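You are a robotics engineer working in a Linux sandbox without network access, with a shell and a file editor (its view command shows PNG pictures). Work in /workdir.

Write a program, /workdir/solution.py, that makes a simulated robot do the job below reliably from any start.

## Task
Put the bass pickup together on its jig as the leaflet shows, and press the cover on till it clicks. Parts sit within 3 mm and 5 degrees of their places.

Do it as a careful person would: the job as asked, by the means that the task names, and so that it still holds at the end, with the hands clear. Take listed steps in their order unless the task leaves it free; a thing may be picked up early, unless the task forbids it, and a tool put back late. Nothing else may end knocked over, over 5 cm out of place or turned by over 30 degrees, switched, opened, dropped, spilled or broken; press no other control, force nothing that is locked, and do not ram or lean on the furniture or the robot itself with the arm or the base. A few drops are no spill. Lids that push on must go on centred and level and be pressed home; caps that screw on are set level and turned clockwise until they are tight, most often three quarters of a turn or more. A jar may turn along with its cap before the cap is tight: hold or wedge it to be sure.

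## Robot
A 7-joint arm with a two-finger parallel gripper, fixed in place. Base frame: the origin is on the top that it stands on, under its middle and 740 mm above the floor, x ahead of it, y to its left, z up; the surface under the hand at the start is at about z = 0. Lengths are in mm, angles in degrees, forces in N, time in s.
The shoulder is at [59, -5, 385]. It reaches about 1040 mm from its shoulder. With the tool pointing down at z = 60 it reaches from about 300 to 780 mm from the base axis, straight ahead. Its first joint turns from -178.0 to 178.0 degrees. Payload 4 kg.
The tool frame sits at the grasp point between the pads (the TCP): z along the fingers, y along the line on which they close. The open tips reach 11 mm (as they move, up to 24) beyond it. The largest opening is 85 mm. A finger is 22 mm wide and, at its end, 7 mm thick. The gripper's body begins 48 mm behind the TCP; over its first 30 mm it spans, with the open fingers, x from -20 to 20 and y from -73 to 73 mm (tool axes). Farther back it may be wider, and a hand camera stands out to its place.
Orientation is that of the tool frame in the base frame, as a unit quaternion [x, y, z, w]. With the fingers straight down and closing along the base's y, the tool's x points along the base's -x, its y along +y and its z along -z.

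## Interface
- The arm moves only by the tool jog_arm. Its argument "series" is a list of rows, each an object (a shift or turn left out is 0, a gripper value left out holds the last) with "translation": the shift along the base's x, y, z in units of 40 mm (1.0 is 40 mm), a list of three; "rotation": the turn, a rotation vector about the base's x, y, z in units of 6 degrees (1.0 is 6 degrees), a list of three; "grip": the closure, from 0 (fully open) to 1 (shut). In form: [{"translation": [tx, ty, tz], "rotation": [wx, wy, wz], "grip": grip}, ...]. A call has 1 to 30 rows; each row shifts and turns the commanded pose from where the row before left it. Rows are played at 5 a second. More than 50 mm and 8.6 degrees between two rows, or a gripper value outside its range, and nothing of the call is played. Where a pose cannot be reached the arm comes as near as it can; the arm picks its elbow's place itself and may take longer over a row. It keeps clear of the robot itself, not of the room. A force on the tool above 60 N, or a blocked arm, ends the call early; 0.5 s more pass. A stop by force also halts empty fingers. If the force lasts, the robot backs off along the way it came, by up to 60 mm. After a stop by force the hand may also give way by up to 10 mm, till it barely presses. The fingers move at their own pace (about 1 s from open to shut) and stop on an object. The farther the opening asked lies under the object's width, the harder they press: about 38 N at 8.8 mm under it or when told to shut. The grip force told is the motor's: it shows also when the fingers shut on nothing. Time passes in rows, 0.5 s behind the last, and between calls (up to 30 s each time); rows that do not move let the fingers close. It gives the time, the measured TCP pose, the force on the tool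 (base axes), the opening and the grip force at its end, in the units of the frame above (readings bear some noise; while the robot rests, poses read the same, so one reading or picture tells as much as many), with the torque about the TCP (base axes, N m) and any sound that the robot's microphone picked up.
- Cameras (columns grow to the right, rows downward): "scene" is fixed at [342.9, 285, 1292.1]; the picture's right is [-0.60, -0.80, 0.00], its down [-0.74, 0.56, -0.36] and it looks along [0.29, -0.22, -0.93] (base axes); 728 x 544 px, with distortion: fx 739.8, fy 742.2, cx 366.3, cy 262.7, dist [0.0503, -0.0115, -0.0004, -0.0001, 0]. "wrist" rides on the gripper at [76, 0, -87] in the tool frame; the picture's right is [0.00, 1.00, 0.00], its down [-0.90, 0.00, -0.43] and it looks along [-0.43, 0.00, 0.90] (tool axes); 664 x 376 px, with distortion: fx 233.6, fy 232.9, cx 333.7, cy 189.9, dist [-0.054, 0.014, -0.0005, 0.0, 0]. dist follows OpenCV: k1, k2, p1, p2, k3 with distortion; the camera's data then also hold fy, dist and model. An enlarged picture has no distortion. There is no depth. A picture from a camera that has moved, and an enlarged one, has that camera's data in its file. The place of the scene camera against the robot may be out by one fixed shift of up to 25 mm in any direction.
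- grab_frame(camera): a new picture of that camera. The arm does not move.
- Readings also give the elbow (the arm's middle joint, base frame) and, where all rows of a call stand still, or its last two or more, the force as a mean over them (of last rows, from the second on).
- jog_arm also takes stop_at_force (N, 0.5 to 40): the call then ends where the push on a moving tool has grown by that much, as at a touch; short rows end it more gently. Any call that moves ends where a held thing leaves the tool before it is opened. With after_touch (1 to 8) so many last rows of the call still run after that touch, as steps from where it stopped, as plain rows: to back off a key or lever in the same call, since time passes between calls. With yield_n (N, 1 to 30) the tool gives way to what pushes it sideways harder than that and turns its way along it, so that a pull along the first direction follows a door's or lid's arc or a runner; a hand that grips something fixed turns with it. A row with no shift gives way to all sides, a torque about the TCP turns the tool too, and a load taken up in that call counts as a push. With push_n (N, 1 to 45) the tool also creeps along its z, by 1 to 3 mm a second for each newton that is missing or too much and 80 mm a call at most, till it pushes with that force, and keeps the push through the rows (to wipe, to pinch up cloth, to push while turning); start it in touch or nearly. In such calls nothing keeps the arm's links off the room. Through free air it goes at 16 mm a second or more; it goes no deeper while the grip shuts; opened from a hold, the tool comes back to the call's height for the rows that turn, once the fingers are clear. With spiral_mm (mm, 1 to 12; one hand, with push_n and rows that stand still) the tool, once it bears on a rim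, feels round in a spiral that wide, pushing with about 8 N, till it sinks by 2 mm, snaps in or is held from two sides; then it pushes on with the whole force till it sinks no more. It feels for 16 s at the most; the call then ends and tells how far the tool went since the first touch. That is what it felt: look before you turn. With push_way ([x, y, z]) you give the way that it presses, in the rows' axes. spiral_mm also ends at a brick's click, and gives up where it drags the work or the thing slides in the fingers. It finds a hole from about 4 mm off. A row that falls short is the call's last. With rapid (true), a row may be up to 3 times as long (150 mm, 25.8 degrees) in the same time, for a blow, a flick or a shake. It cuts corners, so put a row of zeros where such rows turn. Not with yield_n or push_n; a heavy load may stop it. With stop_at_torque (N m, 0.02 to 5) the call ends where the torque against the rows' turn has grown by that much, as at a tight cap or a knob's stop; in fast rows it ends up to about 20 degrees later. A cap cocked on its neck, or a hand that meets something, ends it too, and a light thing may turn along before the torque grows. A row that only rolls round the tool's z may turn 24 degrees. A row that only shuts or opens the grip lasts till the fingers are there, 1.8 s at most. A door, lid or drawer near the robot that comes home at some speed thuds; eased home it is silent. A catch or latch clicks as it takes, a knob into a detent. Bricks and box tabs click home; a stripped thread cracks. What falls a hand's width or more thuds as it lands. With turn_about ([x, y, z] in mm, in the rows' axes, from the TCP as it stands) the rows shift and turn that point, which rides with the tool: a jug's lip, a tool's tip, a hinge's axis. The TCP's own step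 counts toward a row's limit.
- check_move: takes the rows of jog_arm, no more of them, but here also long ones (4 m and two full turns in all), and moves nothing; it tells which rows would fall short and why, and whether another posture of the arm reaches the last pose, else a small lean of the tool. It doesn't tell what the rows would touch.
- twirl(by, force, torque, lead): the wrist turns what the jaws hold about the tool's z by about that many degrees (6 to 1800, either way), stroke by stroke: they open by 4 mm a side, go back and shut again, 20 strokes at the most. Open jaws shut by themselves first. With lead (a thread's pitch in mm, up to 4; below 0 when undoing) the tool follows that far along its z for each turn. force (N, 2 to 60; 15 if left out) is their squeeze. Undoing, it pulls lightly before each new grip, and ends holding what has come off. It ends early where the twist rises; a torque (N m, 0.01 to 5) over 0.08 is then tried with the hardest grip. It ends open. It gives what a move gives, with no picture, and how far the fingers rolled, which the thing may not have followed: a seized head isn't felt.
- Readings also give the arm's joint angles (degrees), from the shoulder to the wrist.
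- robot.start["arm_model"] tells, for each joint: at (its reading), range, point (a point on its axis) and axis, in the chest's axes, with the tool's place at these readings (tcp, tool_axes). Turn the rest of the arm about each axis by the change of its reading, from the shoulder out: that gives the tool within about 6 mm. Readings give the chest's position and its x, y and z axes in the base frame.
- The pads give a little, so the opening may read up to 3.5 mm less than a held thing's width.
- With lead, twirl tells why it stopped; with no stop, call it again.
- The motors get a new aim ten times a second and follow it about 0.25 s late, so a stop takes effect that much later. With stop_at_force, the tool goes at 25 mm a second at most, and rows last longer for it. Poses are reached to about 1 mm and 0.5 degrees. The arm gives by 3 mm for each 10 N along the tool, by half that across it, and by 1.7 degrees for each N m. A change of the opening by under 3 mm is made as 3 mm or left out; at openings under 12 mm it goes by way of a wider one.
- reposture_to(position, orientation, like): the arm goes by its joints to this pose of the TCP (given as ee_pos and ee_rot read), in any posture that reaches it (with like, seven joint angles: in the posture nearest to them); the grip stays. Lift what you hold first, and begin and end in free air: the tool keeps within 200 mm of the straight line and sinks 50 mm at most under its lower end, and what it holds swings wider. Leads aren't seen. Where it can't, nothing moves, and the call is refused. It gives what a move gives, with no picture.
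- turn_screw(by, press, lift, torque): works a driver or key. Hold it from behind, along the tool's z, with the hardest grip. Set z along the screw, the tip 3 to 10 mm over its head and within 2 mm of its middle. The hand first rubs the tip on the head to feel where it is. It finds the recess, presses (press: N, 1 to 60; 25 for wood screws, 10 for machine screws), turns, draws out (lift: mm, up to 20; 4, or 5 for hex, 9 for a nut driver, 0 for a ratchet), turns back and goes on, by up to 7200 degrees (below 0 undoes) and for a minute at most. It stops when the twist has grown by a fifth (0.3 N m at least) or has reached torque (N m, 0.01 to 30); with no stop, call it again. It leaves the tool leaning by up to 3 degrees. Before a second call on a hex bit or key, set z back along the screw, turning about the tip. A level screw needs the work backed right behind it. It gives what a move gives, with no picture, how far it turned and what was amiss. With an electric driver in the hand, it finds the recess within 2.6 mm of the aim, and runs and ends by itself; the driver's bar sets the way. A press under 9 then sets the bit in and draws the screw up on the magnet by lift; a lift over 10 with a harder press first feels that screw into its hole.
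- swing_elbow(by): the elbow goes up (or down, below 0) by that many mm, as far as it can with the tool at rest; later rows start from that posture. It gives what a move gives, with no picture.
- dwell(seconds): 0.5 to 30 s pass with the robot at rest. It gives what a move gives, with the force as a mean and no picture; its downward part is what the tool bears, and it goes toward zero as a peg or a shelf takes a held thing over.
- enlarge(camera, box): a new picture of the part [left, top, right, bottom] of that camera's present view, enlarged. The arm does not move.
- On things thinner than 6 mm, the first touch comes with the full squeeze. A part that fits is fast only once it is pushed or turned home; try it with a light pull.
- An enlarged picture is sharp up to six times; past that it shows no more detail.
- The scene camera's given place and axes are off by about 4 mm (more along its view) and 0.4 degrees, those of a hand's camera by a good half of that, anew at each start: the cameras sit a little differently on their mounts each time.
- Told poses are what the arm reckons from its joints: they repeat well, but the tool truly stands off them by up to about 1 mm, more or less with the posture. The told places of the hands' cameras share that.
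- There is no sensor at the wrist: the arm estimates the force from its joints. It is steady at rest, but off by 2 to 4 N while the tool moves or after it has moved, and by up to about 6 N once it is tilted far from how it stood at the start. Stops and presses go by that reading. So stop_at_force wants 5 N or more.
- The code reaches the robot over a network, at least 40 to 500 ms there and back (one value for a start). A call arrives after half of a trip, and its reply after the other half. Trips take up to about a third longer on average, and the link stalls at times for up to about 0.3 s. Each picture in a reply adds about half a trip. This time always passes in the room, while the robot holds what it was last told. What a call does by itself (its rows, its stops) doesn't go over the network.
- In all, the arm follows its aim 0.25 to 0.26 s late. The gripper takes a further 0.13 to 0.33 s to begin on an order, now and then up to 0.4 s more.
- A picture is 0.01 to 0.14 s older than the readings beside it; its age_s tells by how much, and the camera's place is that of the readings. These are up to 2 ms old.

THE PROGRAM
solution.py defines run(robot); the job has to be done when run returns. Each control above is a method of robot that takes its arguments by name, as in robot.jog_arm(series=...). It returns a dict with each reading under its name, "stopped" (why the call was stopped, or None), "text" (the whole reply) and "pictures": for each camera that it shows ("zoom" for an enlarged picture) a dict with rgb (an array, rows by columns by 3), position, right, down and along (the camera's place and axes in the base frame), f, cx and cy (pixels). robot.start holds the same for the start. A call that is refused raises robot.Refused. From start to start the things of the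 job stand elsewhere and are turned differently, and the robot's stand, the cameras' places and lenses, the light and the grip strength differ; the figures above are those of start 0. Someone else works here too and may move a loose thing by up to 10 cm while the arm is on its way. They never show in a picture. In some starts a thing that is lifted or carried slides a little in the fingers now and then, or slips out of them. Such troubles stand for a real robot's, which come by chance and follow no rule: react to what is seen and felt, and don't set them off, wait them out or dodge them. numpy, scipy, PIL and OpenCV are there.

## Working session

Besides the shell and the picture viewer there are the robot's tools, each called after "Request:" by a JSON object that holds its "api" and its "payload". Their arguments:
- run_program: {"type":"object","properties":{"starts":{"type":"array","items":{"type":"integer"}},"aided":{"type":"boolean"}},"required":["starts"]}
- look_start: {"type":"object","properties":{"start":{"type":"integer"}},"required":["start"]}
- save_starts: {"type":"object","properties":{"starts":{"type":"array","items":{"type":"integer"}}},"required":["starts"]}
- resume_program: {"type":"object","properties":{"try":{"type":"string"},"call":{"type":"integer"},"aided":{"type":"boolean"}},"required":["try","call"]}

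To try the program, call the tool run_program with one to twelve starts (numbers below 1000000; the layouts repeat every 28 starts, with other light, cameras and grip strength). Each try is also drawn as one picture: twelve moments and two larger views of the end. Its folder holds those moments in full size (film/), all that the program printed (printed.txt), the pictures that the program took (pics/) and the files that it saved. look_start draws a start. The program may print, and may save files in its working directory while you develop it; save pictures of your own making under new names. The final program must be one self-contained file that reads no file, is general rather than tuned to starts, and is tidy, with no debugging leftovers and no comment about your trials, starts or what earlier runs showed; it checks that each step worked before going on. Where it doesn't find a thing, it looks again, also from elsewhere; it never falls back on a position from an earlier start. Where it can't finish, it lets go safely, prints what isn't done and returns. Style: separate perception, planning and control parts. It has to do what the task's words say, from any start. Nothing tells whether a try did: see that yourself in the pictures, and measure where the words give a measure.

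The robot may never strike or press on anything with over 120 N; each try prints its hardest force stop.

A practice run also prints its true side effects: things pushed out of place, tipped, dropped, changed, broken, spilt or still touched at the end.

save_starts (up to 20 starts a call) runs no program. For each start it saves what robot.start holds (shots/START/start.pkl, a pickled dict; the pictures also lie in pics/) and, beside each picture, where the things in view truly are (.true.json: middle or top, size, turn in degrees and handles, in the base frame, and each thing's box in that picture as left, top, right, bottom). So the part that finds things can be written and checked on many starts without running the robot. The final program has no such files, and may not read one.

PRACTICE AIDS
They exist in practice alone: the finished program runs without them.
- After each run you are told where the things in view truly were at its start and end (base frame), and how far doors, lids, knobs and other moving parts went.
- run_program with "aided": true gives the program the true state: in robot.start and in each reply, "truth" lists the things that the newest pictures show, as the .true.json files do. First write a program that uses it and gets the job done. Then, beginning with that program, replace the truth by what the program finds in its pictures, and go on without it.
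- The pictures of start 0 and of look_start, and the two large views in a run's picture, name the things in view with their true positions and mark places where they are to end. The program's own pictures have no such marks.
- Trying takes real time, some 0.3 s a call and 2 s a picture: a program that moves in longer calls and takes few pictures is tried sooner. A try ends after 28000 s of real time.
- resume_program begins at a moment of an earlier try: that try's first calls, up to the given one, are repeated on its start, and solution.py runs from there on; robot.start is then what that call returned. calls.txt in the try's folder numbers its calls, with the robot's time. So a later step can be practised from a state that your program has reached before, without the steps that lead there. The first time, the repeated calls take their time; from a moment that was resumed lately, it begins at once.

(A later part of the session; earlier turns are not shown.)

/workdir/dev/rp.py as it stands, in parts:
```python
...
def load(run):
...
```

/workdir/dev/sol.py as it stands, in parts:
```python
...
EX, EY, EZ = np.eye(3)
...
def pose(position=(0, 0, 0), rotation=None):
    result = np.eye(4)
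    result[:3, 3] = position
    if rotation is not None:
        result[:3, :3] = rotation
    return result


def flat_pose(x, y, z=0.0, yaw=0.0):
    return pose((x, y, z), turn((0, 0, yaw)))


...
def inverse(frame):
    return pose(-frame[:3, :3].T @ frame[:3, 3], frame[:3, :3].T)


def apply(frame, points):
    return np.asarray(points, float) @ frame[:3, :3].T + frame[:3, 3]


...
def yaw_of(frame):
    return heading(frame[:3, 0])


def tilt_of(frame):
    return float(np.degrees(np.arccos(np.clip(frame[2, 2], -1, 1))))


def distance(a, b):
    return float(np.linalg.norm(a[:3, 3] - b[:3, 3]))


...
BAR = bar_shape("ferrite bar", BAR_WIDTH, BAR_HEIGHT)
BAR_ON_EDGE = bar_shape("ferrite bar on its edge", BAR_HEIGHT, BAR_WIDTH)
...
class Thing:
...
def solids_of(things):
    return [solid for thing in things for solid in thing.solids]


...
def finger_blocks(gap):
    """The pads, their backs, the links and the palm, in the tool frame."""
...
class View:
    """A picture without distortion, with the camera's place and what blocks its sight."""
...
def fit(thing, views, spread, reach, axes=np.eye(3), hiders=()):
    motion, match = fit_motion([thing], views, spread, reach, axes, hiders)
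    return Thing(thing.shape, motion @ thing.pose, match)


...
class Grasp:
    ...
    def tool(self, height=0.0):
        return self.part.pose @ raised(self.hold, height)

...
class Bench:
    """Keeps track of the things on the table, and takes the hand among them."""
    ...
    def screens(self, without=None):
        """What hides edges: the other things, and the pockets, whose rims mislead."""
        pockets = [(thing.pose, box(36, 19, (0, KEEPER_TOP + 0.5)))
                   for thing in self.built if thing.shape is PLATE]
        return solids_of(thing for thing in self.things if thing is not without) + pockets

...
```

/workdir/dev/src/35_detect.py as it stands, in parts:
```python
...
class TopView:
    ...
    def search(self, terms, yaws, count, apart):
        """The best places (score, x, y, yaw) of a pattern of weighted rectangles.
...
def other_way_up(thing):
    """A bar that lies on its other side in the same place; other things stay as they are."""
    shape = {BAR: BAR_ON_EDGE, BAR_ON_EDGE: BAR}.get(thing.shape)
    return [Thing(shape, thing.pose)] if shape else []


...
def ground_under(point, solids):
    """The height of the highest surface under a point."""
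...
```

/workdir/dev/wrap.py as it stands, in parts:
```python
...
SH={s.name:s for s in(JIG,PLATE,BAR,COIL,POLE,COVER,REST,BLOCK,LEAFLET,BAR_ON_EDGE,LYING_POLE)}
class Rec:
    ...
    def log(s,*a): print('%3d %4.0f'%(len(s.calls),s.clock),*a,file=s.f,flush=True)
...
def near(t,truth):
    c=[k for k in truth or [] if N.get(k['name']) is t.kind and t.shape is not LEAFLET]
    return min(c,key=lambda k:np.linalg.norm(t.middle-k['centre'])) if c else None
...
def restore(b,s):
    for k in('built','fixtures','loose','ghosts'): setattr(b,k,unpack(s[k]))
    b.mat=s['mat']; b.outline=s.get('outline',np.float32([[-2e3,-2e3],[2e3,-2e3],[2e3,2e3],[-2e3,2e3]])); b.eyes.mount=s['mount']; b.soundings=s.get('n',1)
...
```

```bash
cd /workdir && cat > dev/t29.py <<'E'
"""Collects all recorded close looks at bars."""
import sys,glob,pickle,re,json
sys.path.insert(0,'/workdir/dev')
import numpy as np,cv2
from wrap import *
out=[]
for f in sorted(glob.glob('runs/0[345]*/log.txt')):
    d=f[:-8]
    if int(d[5:8])<36: continue
    L=open(f).read().split('\n'); todo=[(int(l.split()[0]),l) for l in L if 'look_again ferrite bar' in l and '| e[' in l]
    if not todo: continue
    try: start,calls=pickle.load(open(d+'/rec.pkl','rb')); states=pickle.load(open(d+'/states.pkl','rb'))
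    except Exception as e: continue
    tool0=pose(start['ee_pos'],Rotation.from_quat(start['ee_rot']).as_matrix())
    told=inverse(tool0)@View(calls[0][2]['pictures']['wrist']).pose
    for n,l in todo:
        at=max(k for k in states if k<=n)
        pics=[]; k=n-1
        while k>n-9 and len(pics)<3:
            if calls[k][0]=='enlarge': pics.insert(0,dict(calls[k-1][2],**calls[k][2]))
            elif calls[k][0]=='check_move': break
            k-=1
        fit_=[f for f in pickle.load(open(d+'/fits.pkl','rb')) if f[0]==n]
        out.append(dict(run=d[5:],n=n,state=states[at],told=told,pics=[{k:p[k] for k in('pictures','ee_pos','finger_gap')} for p in pics],log=l,last=fit_[-1],truth=pics[-1].get('truth') or []))
pickle.dump(out,open('dev/barlook.pkl','wb')); print(len(out),np.bincount([len(o['pics']) for o in out]))
E
python3 dev/t29.py
cat > dev/t30.py <<'E'
import sys,glob,pickle,re,json
sys.path.insert(0,'/workdir/dev')
import numpy as np,cv2
from wrap import *
data=pickle.load(open('dev/barlook.pkl','rb'))
def setup(o):
    b=Bench(None,type('E',(),{})()); restore(b,o['state']); views=[]
    for p in o['pics']:
        v=View(p['pictures']['zoom']); v.tool=pose(p['ee_pos'],(v.pose@inverse(o['told']))[:3,:3]); v.pose=v.tool@o['state']['mount']
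        v.hiders=[(v.tool,k) for k in finger_blocks(p['finger_gap'])]; views.append(v)
    seen=Thing(SH[o['last'][1][0][0]],o['last'][1][0][1],float(re.search(r' m(\d\.\d+)',o['log']).group(1)))
    b.loose=[t for t in b.loose if not(t.kind is BAR and distance(t.pose,seen.pose)<18)]
    return b,views,seen
def grounded(bar,views,solids,hiders):
    line=apply(bar.pose,np.outer(np.linspace(-26,26,14),EX))*(1,1,0)+(bar.top[2]+1)*EZ
    level=max(ground_under(p,solids) for p in line)
    fits=[]
    for way in [bar]+other_way_up(bar):
        top=bar.top; sight=views[-1].eye-top; top=top+sight*(level+way.shape.size[2]-top[2])/sight[2]
        fits.append(fit(Thing(way.shape,flat_pose(*top[:2],level,yaw_of(bar.pose))),views,(3,3,0.4,.01,.01,3),2.0,hiders=hiders))
    return level,fits
if __name__=='__main__':
  for o in data:
    b,views,seen=setup(o); level,fits=grounded(seen,views,solids_of(b.things),b.screens())
    m=re.search(r'\| e\[(.*?)\] y\S+ t(\d+) \[(.*?),',o['log']); t=int(m.group(2)); e=np.array(m.group(1).split(),float)
    tr='flat' if t<2 or t>178 else 'edge' if 88<t<92 else 'lean'
    k=near(seen,o['truth'])
    f={x.shape:x for x in fits}; best=max(fits,key=lambda x:x.match)
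    name=lambda x:'edge' if x.shape is BAR_ON_EDGE else 'flat'
    odd=name(seen)!=tr or name(best)!=tr or abs(e[2])>0.9 or best.match<seen.match-0.1
    if odd: print(o['run'],o['n'],'TRUE',tr,t,m.group(3),'| seen',name(seen),'m%.2f t%.0f'%(seen.match,tilt_of(seen.pose)),e,'| level %.1f'%level,*['%s m%.2f z%.1f %s'%(name(x),x.match,x.pose[2,3]-level,(x.middle-k['centre']).round(1) if k else '') for x in(f[BAR],f[BAR_ON_EDGE])])
E
python3 dev/t30.py
```

```text
182 [  0   1  36 145]
036_start35 119 TRUE lean 2 22.0 | seen flat m0.81 t0 [-0.8  0.1  0.2] | level 22.2 flat m0.74 z0.6 [-0.8  0.3 -0.2] edge m0.46 z0.6 [ 0.2 -0.5  0.8]
036_start35 155 TRUE lean 27 22.0 | seen flat m0.98 t26 [ 0.2 -0.4  0.5] | level 22.3 flat m0.54 z-0.0 [-1.5  0.5 -2.8] edge m0.46 z0.1 [ 0.5  1.3 -1.6]
036_start36 133 TRUE flat 0 22.0 | seen edge m0.69 t0 [ 1.8 -0.7  1.9] | level 21.6 flat m0.71 z0.6 [-0.2 -0.6  0.2] edge m0.60 z0.6 [ 1.3 -0.9  1.2]
039_start59 113 TRUE flat 0 14.0 | seen flat m0.96 t0 [ 0.5 -0.4  1.2] | level 13.4 flat m0.90 z1.3 [ 0.3 -0.4  0.6] edge m0.48 z-0.9 [-0.  -0.5 -0.5]
043_start67 72 TRUE flat 0 14.0 | seen flat m0.88 t0 [-0.1  0.4  0.3] | level 13.3 flat m0.77 z0.6 [-0.2  0.4 -0.1] edge m0.56 z-0.4 [-0.   0.4 -0.1]
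043_start67 108 TRUE flat 0 14.0 | seen flat m0.88 t0 [-0.8 -0.1  0.5] | level 13.3 flat m0.72 z0.7 [-0.9  0.  -0. ] edge m0.53 z-0.1 [-0.7 -0.   0.2]
043_start68 68 TRUE flat 0 14.0 | seen flat m0.74 t0 [3.7 1.7 4.9] | level 13.7 flat m1.00 z-0.1 [-0.   0.2 -0.4] edge m0.46 z-0.0 [1.4 1.3 0.6]
043_start84 108 TRUE lean 12 7.0 | seen flat m0.99 t12 [-0.2 -0.3 -0.2] | level 7.7 flat m0.53 z-0.2 [-0.4 -0.3 -5.5] edge m0.31 z0.1 [-0.8 -1.1 -4.1]
045_start95 74 TRUE flat 0 14.0 | seen edge m0.82 t12 [-0.5 -0.2 -0.4] | level 13.3 flat m0.81 z-0.2 [-0.5  0.1 -0.9] edge m0.48 z-0.2 [-0.2 -0.   0.1]
048_start113 343 TRUE flat 0 0.0 | seen edge m0.73 t16 [ 1.  -0.5  1.9] | level 0.0 flat m0.64 z-0.5 [ 0.4  0.2 -0.5] edge m0.41 z0.3 [-0.1 -0.3  1.3]
048_start113 360 TRUE flat 0 0.0 | seen edge m0.68 t18 [ 1.2 -1.1  3. ] | level 0.0 flat m0.63 z-0.5 [ 0.1  0.5 -0.5] edge m0.39 z0.2 [-0.2 -0.3  1.2]
048_start113 378 TRUE flat 0 0.0 | seen flat m0.73 t0 [-0.1  1.2 -1.9] | level 0.0 flat m0.70 z-0.5 [ 0.2  0.3 -0.5] edge m0.42 z-0.7 [0.5 0.  0.3]
048_start116 149 TRUE edge 90 20.0 | seen flat m0.67 t3 [-19.1 -56.6  -3.3] | level 22.7 flat m0.74 z-1.0 [-19.3 -56.5  -2.3] edge m0.54 z-0.5 [-18.  -55.3  -0.9]
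048_start116 156 TRUE edge 90 20.0 | seen flat m0.90 t0 [-21.  -57.3  -4.1] | level 22.7 flat m0.69 z-0.6 [-19.6 -57.3  -1.9] edge m0.72 z-0.1 [-18.4 -56.5  -0.4]
048_start116 164 TRUE edge 90 20.0 | seen flat m0.79 t0 [-20.7 -58.1  -3.9] | level 22.7 flat m0.64 z-1.6 [-20.  -59.   -2.9] edge m0.59 z0.1 [-17.3 -61.2  -0.2]
048_start116 201 TRUE edge 90 20.0 | seen edge m0.96 t5 [ 0.2 -0.3  1. ] | level 25.7 flat m0.45 z-0.3 [ 1.2 -0.1  1.4] edge m0.49 z-0.3 [1.1 0.1 2.4]
048_start116 209 TRUE edge 90 20.0 | seen edge m0.96 t7 [ 0.4 -0.3  0.5] | level 25.7 flat m0.65 z-0.3 [-0.3  0.3  1.4] edge m0.65 z-0.3 [-0.1  1.   2.4]
052_start22 100 TRUE flat 0 14.0 | seen flat m0.90 t0 [-0.7 -0.3 -1.2] | level 13.1 flat m0.90 z-0.3 [-0.7 -0.3 -1.1] edge m0.52 z-0.5 [ 0.   0.8 -0.4]
052_start22 136 TRUE flat 0 14.0 | seen flat m0.90 t0 [-1.8 -0.4 -1.8] | level 13.1 flat m0.90 z-0.6 [-1.6 -0.3 -1.5] edge m0.31 z-0.2 [-0.4  0.2 -0. ]
053_start211 73 TRUE flat 0 14.0 | seen flat m1.00 t0 [0.8 0.9 1. ] | level 14.3 flat m1.00 z0.6 [0.8 0.9 0.9] edge m0.41 z-0.5 [1.3 1.3 0.8]
053_start211 117 TRUE flat 0 14.0 | seen flat m0.99 t0 [1.1 0.9 1. ] | level 14.3 flat m1.00 z0.6 [1.  0.9 0.9] edge m0.47 z-0.4 [1.3 0.2 1. ]
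053_start217 321 TRUE flat 0 22.0 | seen edge m0.61 t33 [12.4 13.8 30.3] | level 26.2 flat m0.27 z-0.0 [ 1.2 13.8  4.2] edge m0.34 z0.4 [ 3.2 14.1  5.6]
053_start217 332 TRUE flat 0 22.0 | seen edge m0.67 t21 [10.6 10.9 25. ] | level 26.2 flat m0.43 z0.1 [ 8.5 12.9  4.3] edge m0.43 z0.2 [ 9.  13.7  5.4]
053_start217 439 TRUE flat 180 0.0 | seen edge m0.84 t0 [ 0.4  1.5 -0.8] | level 7.3 flat m0.24 z-0.2 [  2.9 -10.    7.1] edge m0.27 z-0.1 [  4.9 -11.8   8.2]
053_start217 449 TRUE flat 180 0.0 | seen edge m0.87 t0 [ 0.5  1.  -0.5] | level 7.3 flat m0.33 z0.1 [2.4 0.1 7.4] edge m0.36 z-0.1 [ 2.3 -0.4  8.2]
053_start217 647 TRUE lean 2 22.0 | seen flat m0.97 t0 [0.5 0.8 1.3] | level 22.2 flat m0.85 z1.0 [0.1 0.5 0.2] edge m0.75 z0.1 [ 0.5 -0.1  0.3]
053_start222 110 TRUE flat 0 14.0 | seen edge m0.83 t0 [ 0.2 -0.8 -1.1] | level 13.7 flat m0.97 z0.2 [ 0.2  0.2 -0.2] edge m0.72 z-0.8 [ 0.2 -0.6 -0.1]
053_start222 115 TRUE flat 0 14.0 | seen edge m0.82 t0 [ 0.2 -0.5 -1. ] | level 13.7 flat m0.94 z0.2 [ 0.2  0.2 -0.1] edge m0.80 z-1.1 [ 0.1  0.  -0.4]
```

```bash
cd /workdir; cmp solution.py dev/plain_v8.py && echo same; wc -l dev/src/*.py; ls dev | head -100
```

```text
same
    13 dev/src/00_head.py
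    95 dev/src/10_geometry.py
   297 dev/src/20_models.py
   219 dev/src/30_vision.py
   432 dev/src/35_detect.py
    61 dev/src/40_eyes.py
   330 dev/src/50_planning.py
   141 dev/src/60_control.py
   264 dev/src/70_bench.py
   344 dev/src/80_job.py
  2196 total
__pycache__
barcheck.py
barins.pkl
barlook.pkl
barstat.py
build.py
calls.py
col.py
ed.py
exp_bar.py
exp_drop.py
exp_grip.py
fing.py
geo.pkl
geo.py
jigcal.py
lib0.py
mont.py
padfit.py
plain_v8.py
rect.py
rp.py
rpics.py
show.py
sol.py
sol_wrap.py
src
src_v1
src_v2
src_v3
src_v4
src_v5
src_v6
src_v7
summ.sh
t1.py
t10.py
t11.py
t12.py
t13.py
t14.py
t15.py
t16.py
t17.py
t18.py
t19.py
t2.py
t20.py
t21.py
t22.py
t23.py
t24.py
t25.py
t26.py
t27.py
t28.py
t29.py
t3.py
t30.py
t4.py
t5.py
t6.py
t7.py
t8.py
t9.py
t_det.py
wrap.py
```

```bash
cd /workdir; cat dev/src/00*.py dev/src/10*.py dev/src/20*.py
```

```text
"""Puts a bass pickup together on its jig: plate, two bars, coil, four pole pieces, cover.

The file has these parts: geometry, models of the parts and the hand, perception (finds and
measures things in pictures), planning (grasps and paths), control (moves the arm) and the job.
"""

import contextlib
import itertools
from dataclasses import dataclass, replace

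import cv2
import numpy as np
from scipy.spatial.transform import Rotation


# ======================================================================================
# Geometry: poses are 4 x 4 matrices, lengths are mm, angles are degrees
# ======================================================================================

EX, EY, EZ = np.eye(3)


def turn(vector):
    """Rotation matrix of a rotation vector."""
    return cv2.Rodrigues(np.radians(np.asarray(vector, float)))[0]


def turn_vector(matrix):
    return Rotation.from_matrix(matrix).as_rotvec(degrees=True)


def pose(position=(0, 0, 0), rotation=None):
    result = np.eye(4)
    result[:3, 3] = position
    if rotation is not None:
        result[:3, :3] = rotation
    return result


def flat_pose(x, y, z=0.0, yaw=0.0):
    return pose((x, y, z), turn((0, 0, yaw)))


def spin(vector):
    return pose(rotation=turn(vector))


def shifted(frame, offset):
    """The pose moved along the base axes."""
    return pose(offset) @ frame


def raised(frame, height):
    return shifted(frame, height * EZ)


def inverse(frame):
    return pose(-frame[:3, :3].T @ frame[:3, 3], frame[:3, :3].T)


def apply(frame, points):
    return np.asarray(points, float) @ frame[:3, :3].T + frame[:3, 3]


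def unit(vectors):
    return vectors / np.maximum(np.linalg.norm(vectors, axis=-1, keepdims=True), 1e-9)


def dot(a, b):
    return np.einsum("...i,...i->...", a, b)


def wrap(angle, period=360.0):
    return (angle + period / 2) % period - period / 2


def heading(vector):
    return float(np.degrees(np.arctan2(vector[1], vector[0])))


def yaw_of(frame):
    return heading(frame[:3, 0])


def tilt_of(frame):
    return float(np.degrees(np.arccos(np.clip(frame[2, 2], -1, 1))))


def distance(a, b):
    return float(np.linalg.norm(a[:3, 3] - b[:3, 3]))


def angle_between(a, b):
    return float(np.linalg.norm(turn_vector(a[:3, :3] @ b[:3, :3].T)))


def levelled(frame, z=None):
    x, y, height = frame[:3, 3]
    return flat_pose(x, y, height if z is None else z, yaw_of(frame))


def box(x, y, z):
    """A box from its three spans; a single number stands for a span around zero."""
    return np.array([(-s, s) if np.isscalar(s) else sorted(s) for s in (x, y, z)], float).T


def corners(block):
    return np.array(list(itertools.product(*block.T)))


# ======================================================================================
# Models: a part's origin is the middle of its underside and its x runs along its length
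# ======================================================================================

JIG_TOP = 20.0
PIN_TOP = 8.0
PLATE_THICKNESS = 2.0
KEEPER_TOP, KEEPER_WIDTH = 6.0, 12.6
POST_TOP = 17.0
POCKET_OFFSET = 11.9
BAR_WIDTH, BAR_HEIGHT = 10.0, 8.0
COIL_WIDTH, COIL_HEIGHT = 32.0, 13.6
POLE_RADIUS, POLE_LENGTH = 4.0, 26.0
POLE_PLACES = (-28.5, -9.5, 9.5, 28.5)
COVER_WIDTH, COVER_HEIGHT = 43.0, 24.5
REST_TOP, RAIL_TOP = 8.0, 14.0
LEAFLET_SLOPE = 63.0


class Shape:
    """The edges of a thing, to look for in pictures, and the boxes that it fills.

    An edge point has a tangent, the normals of the two faces that meet there and the radius
    by which it is rounded. It shows where it is the outline, and a crease shows from all sides.
    """

    def __init__(self, name, size):
        self.name, self.size = name, np.array(size, float)
        self.blocks = []
        self.point, self.tangent, self.face_a, self.face_b = np.zeros((4, 0, 3))
        self.radius, self.crease, self.owner = np.zeros((3, 0))

    def add_block(self, x, y, z):
        self.blocks.append(box(x, y, z))

    def add_edge(self, points, tangent, face_a, face_b, radius=0.0, crease=False):
        """Adds points of an edge of the block that was added last."""
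        values = dict(point=points - radius * (face_a + face_b), tangent=tangent, face_a=face_a,
                      face_b=face_b, radius=radius, crease=crease, owner=len(self.blocks) - 1)
        for name, value in values.items():
            old = getattr(self, name)
            new = np.broadcast_to(value, (len(points),) + old.shape[1:])
            setattr(self, name, np.concatenate([old, new]))

    def add_rim(self, outline, z, face=1, radius=0.0, crease=False):
        points, normals = outline
        self.add_edge(points + z * EZ, np.cross(EZ, normals), face * EZ, normals, radius, crease)

    def add_slab(self, length, width, height, corner=0.0, radius=0.0, spacing=3.0):
        self.add_block(length / 2, width / 2, (0, height))
        outline = rectangle(length / 2, width / 2, corner, spacing)
        self.add_rim(outline, height, 1, radius)
        self.add_rim(outline, 0.0, -1, radius)

    def contour(self, eye):
        """The edge points as they are seen from a place, and which of them show."""
        sight = eye - self.point
        sees_a, sees_b = dot(self.face_a, sight) > 0, dot(self.face_b, sight) > 0
        outward = unit(np.cross(self.tangent, sight))
        outward *= np.sign(dot(outward, self.face_a + self.face_b))[:, None]
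        points = self.point + self.radius[:, None] * outward
        shows = (sees_a != sees_b) | (sees_a & sees_b & (self.crease > 0))
        for index, block in enumerate(self.blocks):
            shows &= (self.owner == index) | ~crosses(block, points, eye)
        return points, shows


def crosses(block, points, eye):
    """Whether the lines from the points to the eye pass through the block."""
    way = eye - points
    span = (block[:, None] - points) / np.where(np.abs(way) < 1e-9, 1e-9, way)
    enter, leave = span.min(0).max(1), span.max(0).min(1)
    return np.maximum(enter, 0.002) < np.minimum(leave, 1.0)


def rectangle(half_x, half_y, corner, spacing):
    """Points and outward normals round a rectangle with rounded corners."""
    points, normals = [], []
    for side in range(4):
        out, along = (half_x, half_y) if side % 2 == 0 else (half_y, half_x)
        reach = along - max(corner, 1.2)
        steps = np.linspace(-reach, reach, max(6, int(2 * reach / spacing)))
        arc = np.radians(np.linspace(0, 90, int(corner / 2) + 2)[1:-1])
        fan = np.c_[np.cos(arc), np.sin(arc), 0 * arc]
        quarter = turn((0, 0, 90 * side)).T
        points += [(out * EX + np.outer(steps, EY)) @ quarter,
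                   (fan * corner + (out - corner, along - corner, 0)) @ quarter]
        normals += [np.tile(EX, (len(steps), 1)) @ quarter, fan @ quarter]
    return np.vstack(points), np.vstack(normals)


def circle(x, radius, count, hole=True):
    arc = np.arange(count) * 2 * np.pi / count
    fan = np.c_[np.cos(arc), np.sin(arc), 0 * arc]
    return fan * radius + x * EX, -fan if hole else fan


def part_of(outline, keep):
    points, normals = outline
    chosen = keep(points)
    return points[chosen], normals[chosen]


def jig_shape():
    shape = Shape("jig", (170, 80, JIG_TOP))
    shape.add_slab(170.3, 80.4, JIG_TOP, corner=1.9, radius=2.1, spacing=4.0)
    for end in (-1, 1):
        shape.add_block((end * 85, end * 107), 12.1, (0, 3.4))
        shape.add_rim(part_of(rectangle(107, 12.1, 0, 3.0), lambda p: end * p[:, 0] > 88), 3.4, crease=True)
        shape.add_block((end * 90, end * 101), 5.5, (0, 8))
        shape.add_block((end * 54, end * 58), 2, (JIG_TOP, JIG_TOP + PIN_TOP))
    return shape


def plate_shape():
    shape = Shape("base plate", (126, 38, KEEPER_TOP))
    shape.add_block(63, 19, (0, PLATE_THICKNESS))
    ends = part_of(rectangle(63.1, 19, 5.3, 2.5), lambda p: np.abs(p[:, 0]) > 38)
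    shape.add_rim(ends, PLATE_THICKNESS, crease=True)
    for end in (-1, 1):
        shape.add_rim(circle(end * 56, 2.2, 12), PLATE_THICKNESS, crease=True)
    shape.add_block(36, KEEPER_WIDTH / 2, (PLATE_THICKNESS, KEEPER_TOP))
    shape.add_rim(rectangle(36.05, KEEPER_WIDTH / 2, 0, 3.0), KEEPER_TOP, crease=True)
    for side in (-1, 1):
        shape.add_block(36, (side * 17.5, side * 19), (PLATE_THICKNESS, 5))
        rail = np.outer(np.linspace(-33, 33, 16), EX) + (0, side * 19, 5)
        shape.add_edge(rail, EX, EZ, side * EY, crease=True)
        shape.add_block((side * 39, side * 42), 1.5, (PLATE_THICKNESS, POST_TOP))
    return shape


def bar_shape(name, width, height):
    shape = Shape(name, (56, width, height))
    shape.add_slab(56, width - 0.1, height, radius=0.4, spacing=2.0)
    for end, side in itertools.product((-1, 1), repeat=2):
        upright = np.outer(np.linspace(1.5, height - 1.5, 4), EZ) + (end * 28, side * (width / 2 - 0.05), 0)
        shape.add_edge(upright, EZ, end * EX, side * EY, 0.4)
    for end, face in itertools.product((-1, 1), repeat=2):
        across = np.outer(np.linspace(-0.38, 0.38, 8), width * EY) + (end * 28, 0, (1 + face) * height / 2)
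        shape.add_edge(across, EY, end * EX, face * EZ, 0.4, crease=True)
    return shape


def coil_shape():
    shape = Shape("coil", (91, COIL_WIDTH, COIL_HEIGHT))
    shape.add_slab(91.3, COIL_WIDTH - 0.1, COIL_HEIGHT, corner=8.9)
    for x in POLE_PLACES:
        shape.add_rim(circle(x, 4.12, 14), COIL_HEIGHT - 0.4, crease=True)
    for end in (-1, 1):
        shape.add_rim(circle(end * 40.6, 1.75, 8), COIL_HEIGHT - 0.4, crease=True)
    return shape


def pole_shape():
    shape = Shape("pole piece", (8, 8, POLE_LENGTH))
    shape.add_block(POLE_RADIUS, POLE_RADIUS, (0, POLE_LENGTH))
    shape.add_rim(circle(0, 3.2, 24, hole=False), POLE_LENGTH, crease=True)
    shape.add_rim(circle(0, POLE_RADIUS, 24, hole=False), 0.9, -1)
    for quarter in range(4):
        face_a, face_b, _ = turn((0, 0, 90 * quarter + 37)).T
        line = np.outer(np.linspace(3, 23, 12), EZ) + POLE_RADIUS * (face_a + face_b)
        shape.add_edge(line, EZ, face_a, face_b, POLE_RADIUS)
    return shape


def lying_pole_shape():
    shape = Shape("fallen pole piece", (POLE_LENGTH, 8, 8))
    shape.add_block(POLE_LENGTH / 2, POLE_RADIUS, (0, 2 * POLE_RADIUS))
    return shape


def cover_shape():
    shape = Shape("cover", (97, COVER_WIDTH, COVER_HEIGHT))
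    shape.add_slab(97.1, COVER_WIDTH + 0.2, COVER_HEIGHT, corner=4.3, radius=1.3)
    for x in POLE_PLACES:
        shape.add_rim(circle(x, 4.5, 14), COVER_HEIGHT)
        shape.add_rim(circle(x, 4.5, 14), COVER_HEIGHT - 2.1, -1)
    return shape


def rest_shape():
    shape = Shape("parts rest", (140, 150, REST_TOP))
    shape.add_slab(140.3, 150.5, REST_TOP - 0.3, radius=0.8, spacing=6.0)
    for side in (-1, 1):
        shape.add_block((side * 12, side * 18), (-65, -5), (REST_TOP, RAIL_TOP))
        shape.add_block((side * 24, side * 32), (22, 58), (REST_TOP, 16))
    return shape


def drilled_block_shape():
    shape = Shape("drilled block", (120, 40, 14))
    shape.add_slab(121, 40.5, 13.3, radius=0.8, spacing=4.0)
    for x in (-42, -14, 14, 42):
        shape.add_rim(circle(x, 4.3, 10), 13.3, crease=True)
    return shape


def leaflet_shape():
    """The printed sheet: x along its lower edge, y up the sheet, z out of it."""
    shape = Shape("leaflet", (420, 297, 0))
    shape.add_block(210, (0, 297), (-170, 0))
    points, normals = rectangle(210, 148.5, 0, 8.0)
    sides = part_of((points + 148.5 * EY, normals), lambda p: p[:, 1] < 150)
    shape.add_rim(sides, 0.0, crease=True)
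    return shape


JIG, REST, BLOCK, LEAFLET = jig_shape(), rest_shape(), drilled_block_shape(), leaflet_shape()
PLATE, COIL, POLE, COVER = plate_shape(), coil_shape(), pole_shape(), cover_shape()
BAR = bar_shape("ferrite bar", BAR_WIDTH, BAR_HEIGHT)
BAR_ON_EDGE = bar_shape("ferrite bar on its edge", BAR_HEIGHT, BAR_WIDTH)
LYING_POLE = lying_pole_shape()
FALLEN = {BAR_ON_EDGE: BAR, LYING_POLE: POLE}


@dataclass(eq=False)
class Thing:
    shape: Shape
    pose: np.ndarray
    match: float = 0.0

    @property
    def kind(self):
        return FALLEN.get(self.shape, self.shape)

    @property
    def middle(self):
        return apply(self.pose, self.shape.size[2] / 2 * EZ)

    @property
    def top(self):
        return apply(self.pose, self.shape.size[2] * EZ)

    @property
    def solids(self):
        return [(self.pose, block) for block in self.shape.blocks]

    def bounds(self, margin=0.0):
        length, width, height = self.shape.size
        return apply(self.pose, corners(box(length / 2 + margin, width / 2 + margin, (0, height))))


def solids_of(things):
    return [solid for thing in things for solid in thing.solids]


FULL_OPENING = 85.2
PAD_HALF_WIDTH, PAD_THICKNESS, PAD_LENGTH, PAD_CORNER = 11.0, 6.6, 37.6, 3.0


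def tip_reach(gap):
    """How far the fingertips stand beyond the TCP; the fingers swing on a link."""
    return float(np.sqrt(57.5 ** 2 - (gap / 2 - 5.5) ** 2) - 33.0)


def pad_blocks(gap):
    tip = tip_reach(gap)
    return [box(PAD_HALF_WIDTH - inset, (side * gap / 2, side * (gap / 2 + PAD_THICKNESS)),
                (tip - PAD_LENGTH, tip - PAD_CORNER + inset)) for side in (-1, 1) for inset in (0, PAD_CORNER)]


def pad_corners(gap):
    return np.vstack([corners(block) for block in pad_blocks(gap)])


def pads_shape(gap):
    """The edges of the open pads that the hand's camera sees: rubber on a light grey body."""
    shape, tip, near = Shape("pads", (0, 0, 0)), tip_reach(gap), PAD_HALF_WIDTH
    lengthwise = np.outer(np.linspace(tip - 34, tip - 7, 16), EZ)
    for side in (-1, 1):
        rubber, body = side * (gap / 2 + 0.05) * EY, side * (gap / 2 + 1.57) * EY
        across = body + np.outer(np.linspace(0.8, 4.2, 8), side * EY)
        shape.add_edge(lengthwise + body + near * EX, EZ, EX, -EZ, crease=True)
        shape.add_edge(lengthwise + body + (near, side * 5.07, 0), EZ, EX, -EZ, crease=True)
        shape.add_edge(lengthwise + rubber - near * EX, EZ, EX, -EZ, crease=True)
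        shape.add_edge(np.outer(np.linspace(-5, 5, 10), EX) + rubber + tip * EZ, EX, EX, -EZ, crease=True)
        shape.add_edge(across + (near, 0, tip), EY, EX, EZ, radius=5.0)
        shape.add_edge(across + (near, 0, tip - PAD_LENGTH), EY, EX, -EZ, crease=True)
    return shape


def finger_blocks(gap):
    """The pads, their backs, the links and the palm, in the tool frame."""
    tip, inner = tip_reach(gap), gap / 2
    blocks = pad_blocks(gap) + [box(20, 73, (-85, tip - 62))]
    for side in (-1, 1):
        blocks.append(box(9, (side * (inner + 6), side * (inner + 13)), (tip - 40, tip - 9)))
        blocks.append(box(19, (side * inner, side * (inner + 40)), (tip - 62, tip - 37)))
    return blocks


def hand_blocks(gap):
    """The fingers, the gripper's body, the camera and the wrist, in the tool frame."""
    return finger_blocks(gap) + [box(42, 66, (-150, -75)), box((30, 104), 28, (-130, -64)),
                                 box(50, 50, (-360, -150)), box(92, 50, (-235, -145))]
```

```bash
cd /workdir; cat dev/src/70*.py
```

```text
# ======================================================================================
# The job: what lies where
# ======================================================================================

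PARTS = {PLATE: 1, COIL: 1, COVER: 1, BAR: 2, POLE: 4}
HIGH = 390.0
IN_PLAY = (0.3, 0.3, 0.005, 0.001, 0.001, 0.3)


class Bench:
    """Keeps track of the things on the table, and takes the hand among them."""

    def __init__(self, arm, eyes):
        self.arm, self.eyes = arm, eyes
        self.built = []      # the jig and what has been put on it, in order
        self.fixtures = []   # the leaflet and the holders
        self.loose = []      # parts still to be fetched
        self.ghosts = []     # what seemed to be a part and was none at a closer look
        self.outline = None  # of the mat
        self.mat = []        # places where the bare mat was seen
        self.soundings = 0   # how often the height of the work has been measured
        self.surveys = 0     # how often the whole table has been looked over

    @property
    def jig(self):
        return self.built[0]

    @property
    def things(self):
        return self.built + self.fixtures + self.loose

    def on_work(self, part):
        x, y, z = apply(inverse(self.jig.pose), part.middle)
        return abs(x) < 75 and abs(y) < 32 and z > JIG_TOP

    def in_area(self, point):
        """Whether a point lies in the part of the table that is laid out for the job."""
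        behind_leaflet = apply(inverse(levelled(self.fixtures[0].pose)), point)[1]
        return (polar(pose(point))[0] < 860 and abs(wrap(heading(point) - heading(self.jig.middle))) < 60
                and behind_leaflet < 150 and depth_inside(self.outline, point) > 4
                and clearance([(pose(point), box(1, 1, 200))], STAND) > 0)

    def solids(self, without=None):
        return solids_of(thing for thing in self.things if thing is not without) + STAND + [TABLE]

    def _way(self, goal, carried):
        """The way over the things. The robot's stand overhangs, so rising is no way round that."""
        load, solids = hand_load(self.arm.gap) + list(carried), solids_of(self.things) + [TABLE]
        return route(self.arm.aim, goal, load, solids, 9.0 if carried else 14.0)

    def go(self, goal, carried=()):
        self.arm.raise_elbow()
        self.arm.move(self._way(goal, carried), 15.0 if carried else 36.0)

    def can_go(self, over, goal, carried=()):
        """Whether the arm reaches all the way to one pose, and from there down to another."""
        way = self._way(over, carried)
        return self.arm.can_reach(way[1:-3:max(len(way) // 8, 1)] + way[-2:] + [goal])

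    def go_over(self, goal):
        """Goes to a place to look from, or as near to it as the arm reaches."""
        with contextlib.suppress(OutOfReach):
            self.go(raised_clear(goal, hand_load(self.arm.gap), self.solids()))

    def explore(self):
        self.arm.rise(max(HIGH - self.arm.aim[2, 3], 0))
        bearing = 0.6 * polar(self.arm.aim)[1]
        self.arm.unwind()
        self.go_over(from_polar(480, bearing, HIGH, pitch=10))
        self.eyes.calibrate()
        self._find_jig(bearing)
        self._find_leaflet()
        self.survey()
        self._measure_jig()

    def _find_jig(self, bearing):
        for swing, (radius, pitch) in itertools.product((0, -35, 35, -70, 70), ((480, 10), (520, 26))):
            self.go_over(from_polar(radius, bearing + swing, HIGH, pitch=pitch))
            view = self.eyes.wide()
            self.built = find_things(TopView([view], view.eye, 560, cell=3.0), [view], JIG, 1)
            if self.built:
                return
        raise Trouble("the jig was not found")

    def _find_leaflet(self):
        radius, bearing = polar(self.jig.pose)[:2]
        views = []
        for shift, swing, pitch in ((-120, 0, 10), (0, 0, 26), (-60, 15, 20), (-60, -15, 20), (-240, 0, 5)):
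            self.go_over(from_polar(np.clip(radius + shift, 330, 620), bearing + swing, HIGH, pitch=pitch))
            views.append(self.eyes.wide())
            if len(views) > 1:
                self.fixtures = find_leaflet(TopView(views, self.jig.middle, 450, cell=3.0), views)
            if self.fixtures:
                return
        raise Trouble("the leaflet was not found, so the arm can't keep clear of it")

    def _measure_jig(self):
        for height in (110, 140, 90):
            station = raised_clear(viewpoint(self.jig.middle, height), hand_load(FULL_OPENING), self.solids())
            views = self.look_round(self.jig.bounds(12), station)
            seen = settle(self.jig, views, solids_of(self.things[1:]))
            self.built = [Thing(JIG, levelled(seen.pose), seen.match)]
            if seen.match > 0.7:
                self.measure_work(views, self.jig, [])
                return
        raise Trouble("the jig does not look as it should")

    def missing(self, shape):
        return PARTS[shape] - sum(thing.kind is shape for thing in self.things)

    def free_spots(self, near):
        """Other places on the mat with much room round them, the roomiest and nearest first."""
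        solids = solids_of(self.things)
        spots = [spot for spot in self.mat if np.hypot(*(spot - near)[:2]) > 30]
        rooms = [clearance([(pose(spot), box(1, 1, (0, 30)))], solids, 80.0) for spot in spots]
        costs = [np.linalg.norm(spot - near) / 10 - room for spot, room in zip(spots, rooms)]
        return [spots[index] for index in np.argsort(costs)[:40] if rooms[index] > 30]

    def survey(self):
        """Looks over the whole work area, and again from its sides while a part is missing."""
        bearing = polar(self.jig.pose)[1]
        centre, views = from_polar(540, bearing, 0)[:3, 3], []
        self.ghosts, self.surveys = [], self.surveys + 1
        for swing in (0, -22, 22):
            stations = [viewpoint(from_polar(radius, bearing + swing, 0)[:3, 3], 230)
                        for radius in (260, 410, 560, 710)]
            if distance(self.arm.aim, stations[0]) > distance(self.arm.aim, stations[-1]):
                stations.reverse()
            for station in stations:
                self.go_over(station)
                views.append(self.eyes.wide())
            if swing == 0:
                self.loose = []
                self.fixtures = [thing for thing in self.fixtures
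                                 if thing.shape is LEAFLET or settle(thing, views).match > FAIR_MATCH]
            self._map_mat(TopView(views, centre, 520, cell=2.5), bearing)
            if len(self.built) == 1 and not self.soundings:
                self.built = [settle(self.jig, views)]
            self._find_parts(views, centre, 440, FAIR_MATCH if swing > 0 else GOOD_MATCH)
            if not any(self.missing(shape) for shape in PARTS):
                return
        faint = [thing for thing in self.ghosts if thing.match and not overlaps(thing, self.things)]
        self.loose += sorted(faint, key=lambda thing: -thing.match)[:self.missing(POLE)]

    def _map_mat(self, top, bearing):
        self.outline = mat_outline(top)
        if self.outline is None:
            raise Trouble("the mat was not found")
        spots = [from_polar(radius, bearing + aside, 0)[:3, 3]
                 for radius in range(320, 700, 20) for aside in range(-48, 49, 3)]
        self.mat = [spot for spot in open_mat(top, self.outline, spots) if self.in_area(spot)]

    def search(self, place):
        """Looks for what is missing round a place, and then on the whole table.

        A pole piece that has been knocked over could pass for a missing one, so those near by
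        have to be found anew as well.
        """
        if self.missing(POLE):
            self.loose = [part for part in self.loose
                          if part.shape is not POLE or np.hypot(*(part.middle - place)[:2]) > 110]
        radius, bearing = polar(pose(place))[:2]
        around = place * (1, 1, 0) + corners(box(60, 60, (0, 40)))
        views = []
        for side in (-1, 1, 0):
            aside = from_polar(radius, bearing + np.degrees(side * 80 / radius), 0)
            self.go_over(viewpoint(aside[:3, 3], 160))
            views += [self.eyes.wide(), self.eyes.close(around)]
        self._find_parts(views, place, 190, after_fall=True)
        if any(self.missing(shape) for shape in PARTS):
            self.survey()

    def _find_parts(self, views, centre, half_size, least_match=GOOD_MATCH, after_fall=False):
        top, work = TopView(views, centre, half_size), TopView(views, self.jig.middle, 130)
        for shape in (REST, BLOCK):
            if not any(thing.shape is shape for thing in self.fixtures):
                self.fixtures += find_things(top, views, shape, 1, self.things, least_match=FAIR_MATCH)
        tops = {round(thing.bounds()[:, 2].max()) for thing in self.built if thing.shape is not POLE}
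        for shape in (PLATE, COIL, COVER, BAR):
            ghosts = [ghost for ghost in self.ghosts if ghost.kind is shape]
            for area, levels in ((top, (RAIL_TOP, 0) if shape is BAR else (0, REST_TOP)), (work, tops)):
                if self.missing(shape):
                    found = find_things(area, views, shape, self.missing(shape), self.things + ghosts,
                                        levels, least_match)
                    self.loose += [part for part in found if self.in_area(part.middle)]
        if self.missing(POLE):
            self._find_poles(views, after_fall)

    def _find_poles(self, views, after_fall):
        """Looks closely at one glint after the other until no pole piece is missing.

        Other steel may pass for a fallen one, so that counts at once only where one is expected.
        """
        def new(top, apart):
            return all(np.linalg.norm(top - thing.top) > apart
                       for thing in self.things + self.ghosts if thing.kind is POLE)

        hints = (glint for glint in glints(views, self.things) if self.in_area(glint) and new(glint, 13))
        for glint in itertools.islice(hints, 12):
            if not self.eyes.faces(glint):
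                self.go_over(viewpoint(glint, 170))
            view = self.eyes.close(glint + corners(box(22, 22, (-POLE_LENGTH, 4))))
            pole = find_pole(glint, [view], solids_of(self.things))
            if pole and new(pole.top, 8) and (pole.shape is POLE or after_fall and pole.match > CLEAR_STREAK):
                self.loose.append(pole)
            else:
                self.ghosts.append(pole or Thing(POLE, pose(glint - POLE_LENGTH * EZ)))
            if not self.missing(POLE):
                return

    def screens(self, without=None):
        """What hides edges: the other things, and the pockets, whose rims mislead."""
        pockets = [(thing.pose, box(36, 19, (0, KEEPER_TOP + 0.5)))
                   for thing in self.built if thing.shape is PLATE]
        return solids_of(thing for thing in self.things if thing is not without) + pockets

    def look_round(self, points, tool):
        """Close views of the points from both sides of a pose, and last from the pose itself."""
        sides = side_views(tool, hand_load(self.arm.gap), self.solids())
        views = []
        for station in sorted(sides, key=lambda side: distance(side, self.arm.aim)) + [tool]:
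            self.go(station)
            views.append(self.eyes.close(points))
        return views

    def look_again(self, part, tool):
        """Measures a loose part from close by; gives None if it is no longer there."""
        views, others = self.look_round(part.bounds(10), tool), self.screens(without=part)
        if part.kind is POLE:
            seen = find_pole(part.top, views, others)
            if seen is None or seen.shape is LYING_POLE:
                return seen and turned_like(seen, part)
        else:
            guesses = [part, Thing(part.shape, levelled(part.pose))] + other_way_up(part)
            seen = best_fit(guesses, views, LYING_ANYHOW, 4.0, 0.85, hiders=others)
            if seen.match < 0.7:
                leaning = leaning_fit(seen, views, 4.0, others)
                seen = leaning if leaning.match > seen.match + 0.1 else seen
            seen = plainest(seen, views, others)
        latest = fit(seen, views[-1:], IN_PLAY, 1.0, hiders=others)
        return seen if min(seen.match, latest.match + 0.1) > GOOD_MATCH else None

    def measure_work(self, views, base, hiders):
        """Moves the jig and all that is on it to where close views show them, and then the
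        part `base` by the little play that it has."""
        if distance(views[0].pose, views[-1].pose) > 20:
            motion, match = fit_motion(self.built, views, (2, 2, 1.5, 0.001, 0.001, 0.5), 3.0, hiders=hiders)
            if match > 0.4:
                self.soundings += 1
                for thing in self.built:
                    thing.pose = raised(thing.pose, motion[2, 3] / self.soundings)
        motion, match = fit_motion(self.built, views, (2, 2, 0.005, 0.001, 0.001, 0.5), 3.0, hiders=hiders)
        if match < 0.4:
            return
        for thing in self.built:
            thing.pose = motion @ thing.pose
        if base is not self.jig:
            others = solids_of(thing for thing in self.built if thing is not base)
            motion, match = fit_motion([base], views, IN_PLAY, 1.0, hiders=hiders + others)
            if match > GOOD_MATCH:
                for thing in self.built[self.built.index(base):]:
                    thing.pose = motion @ thing.pose
```

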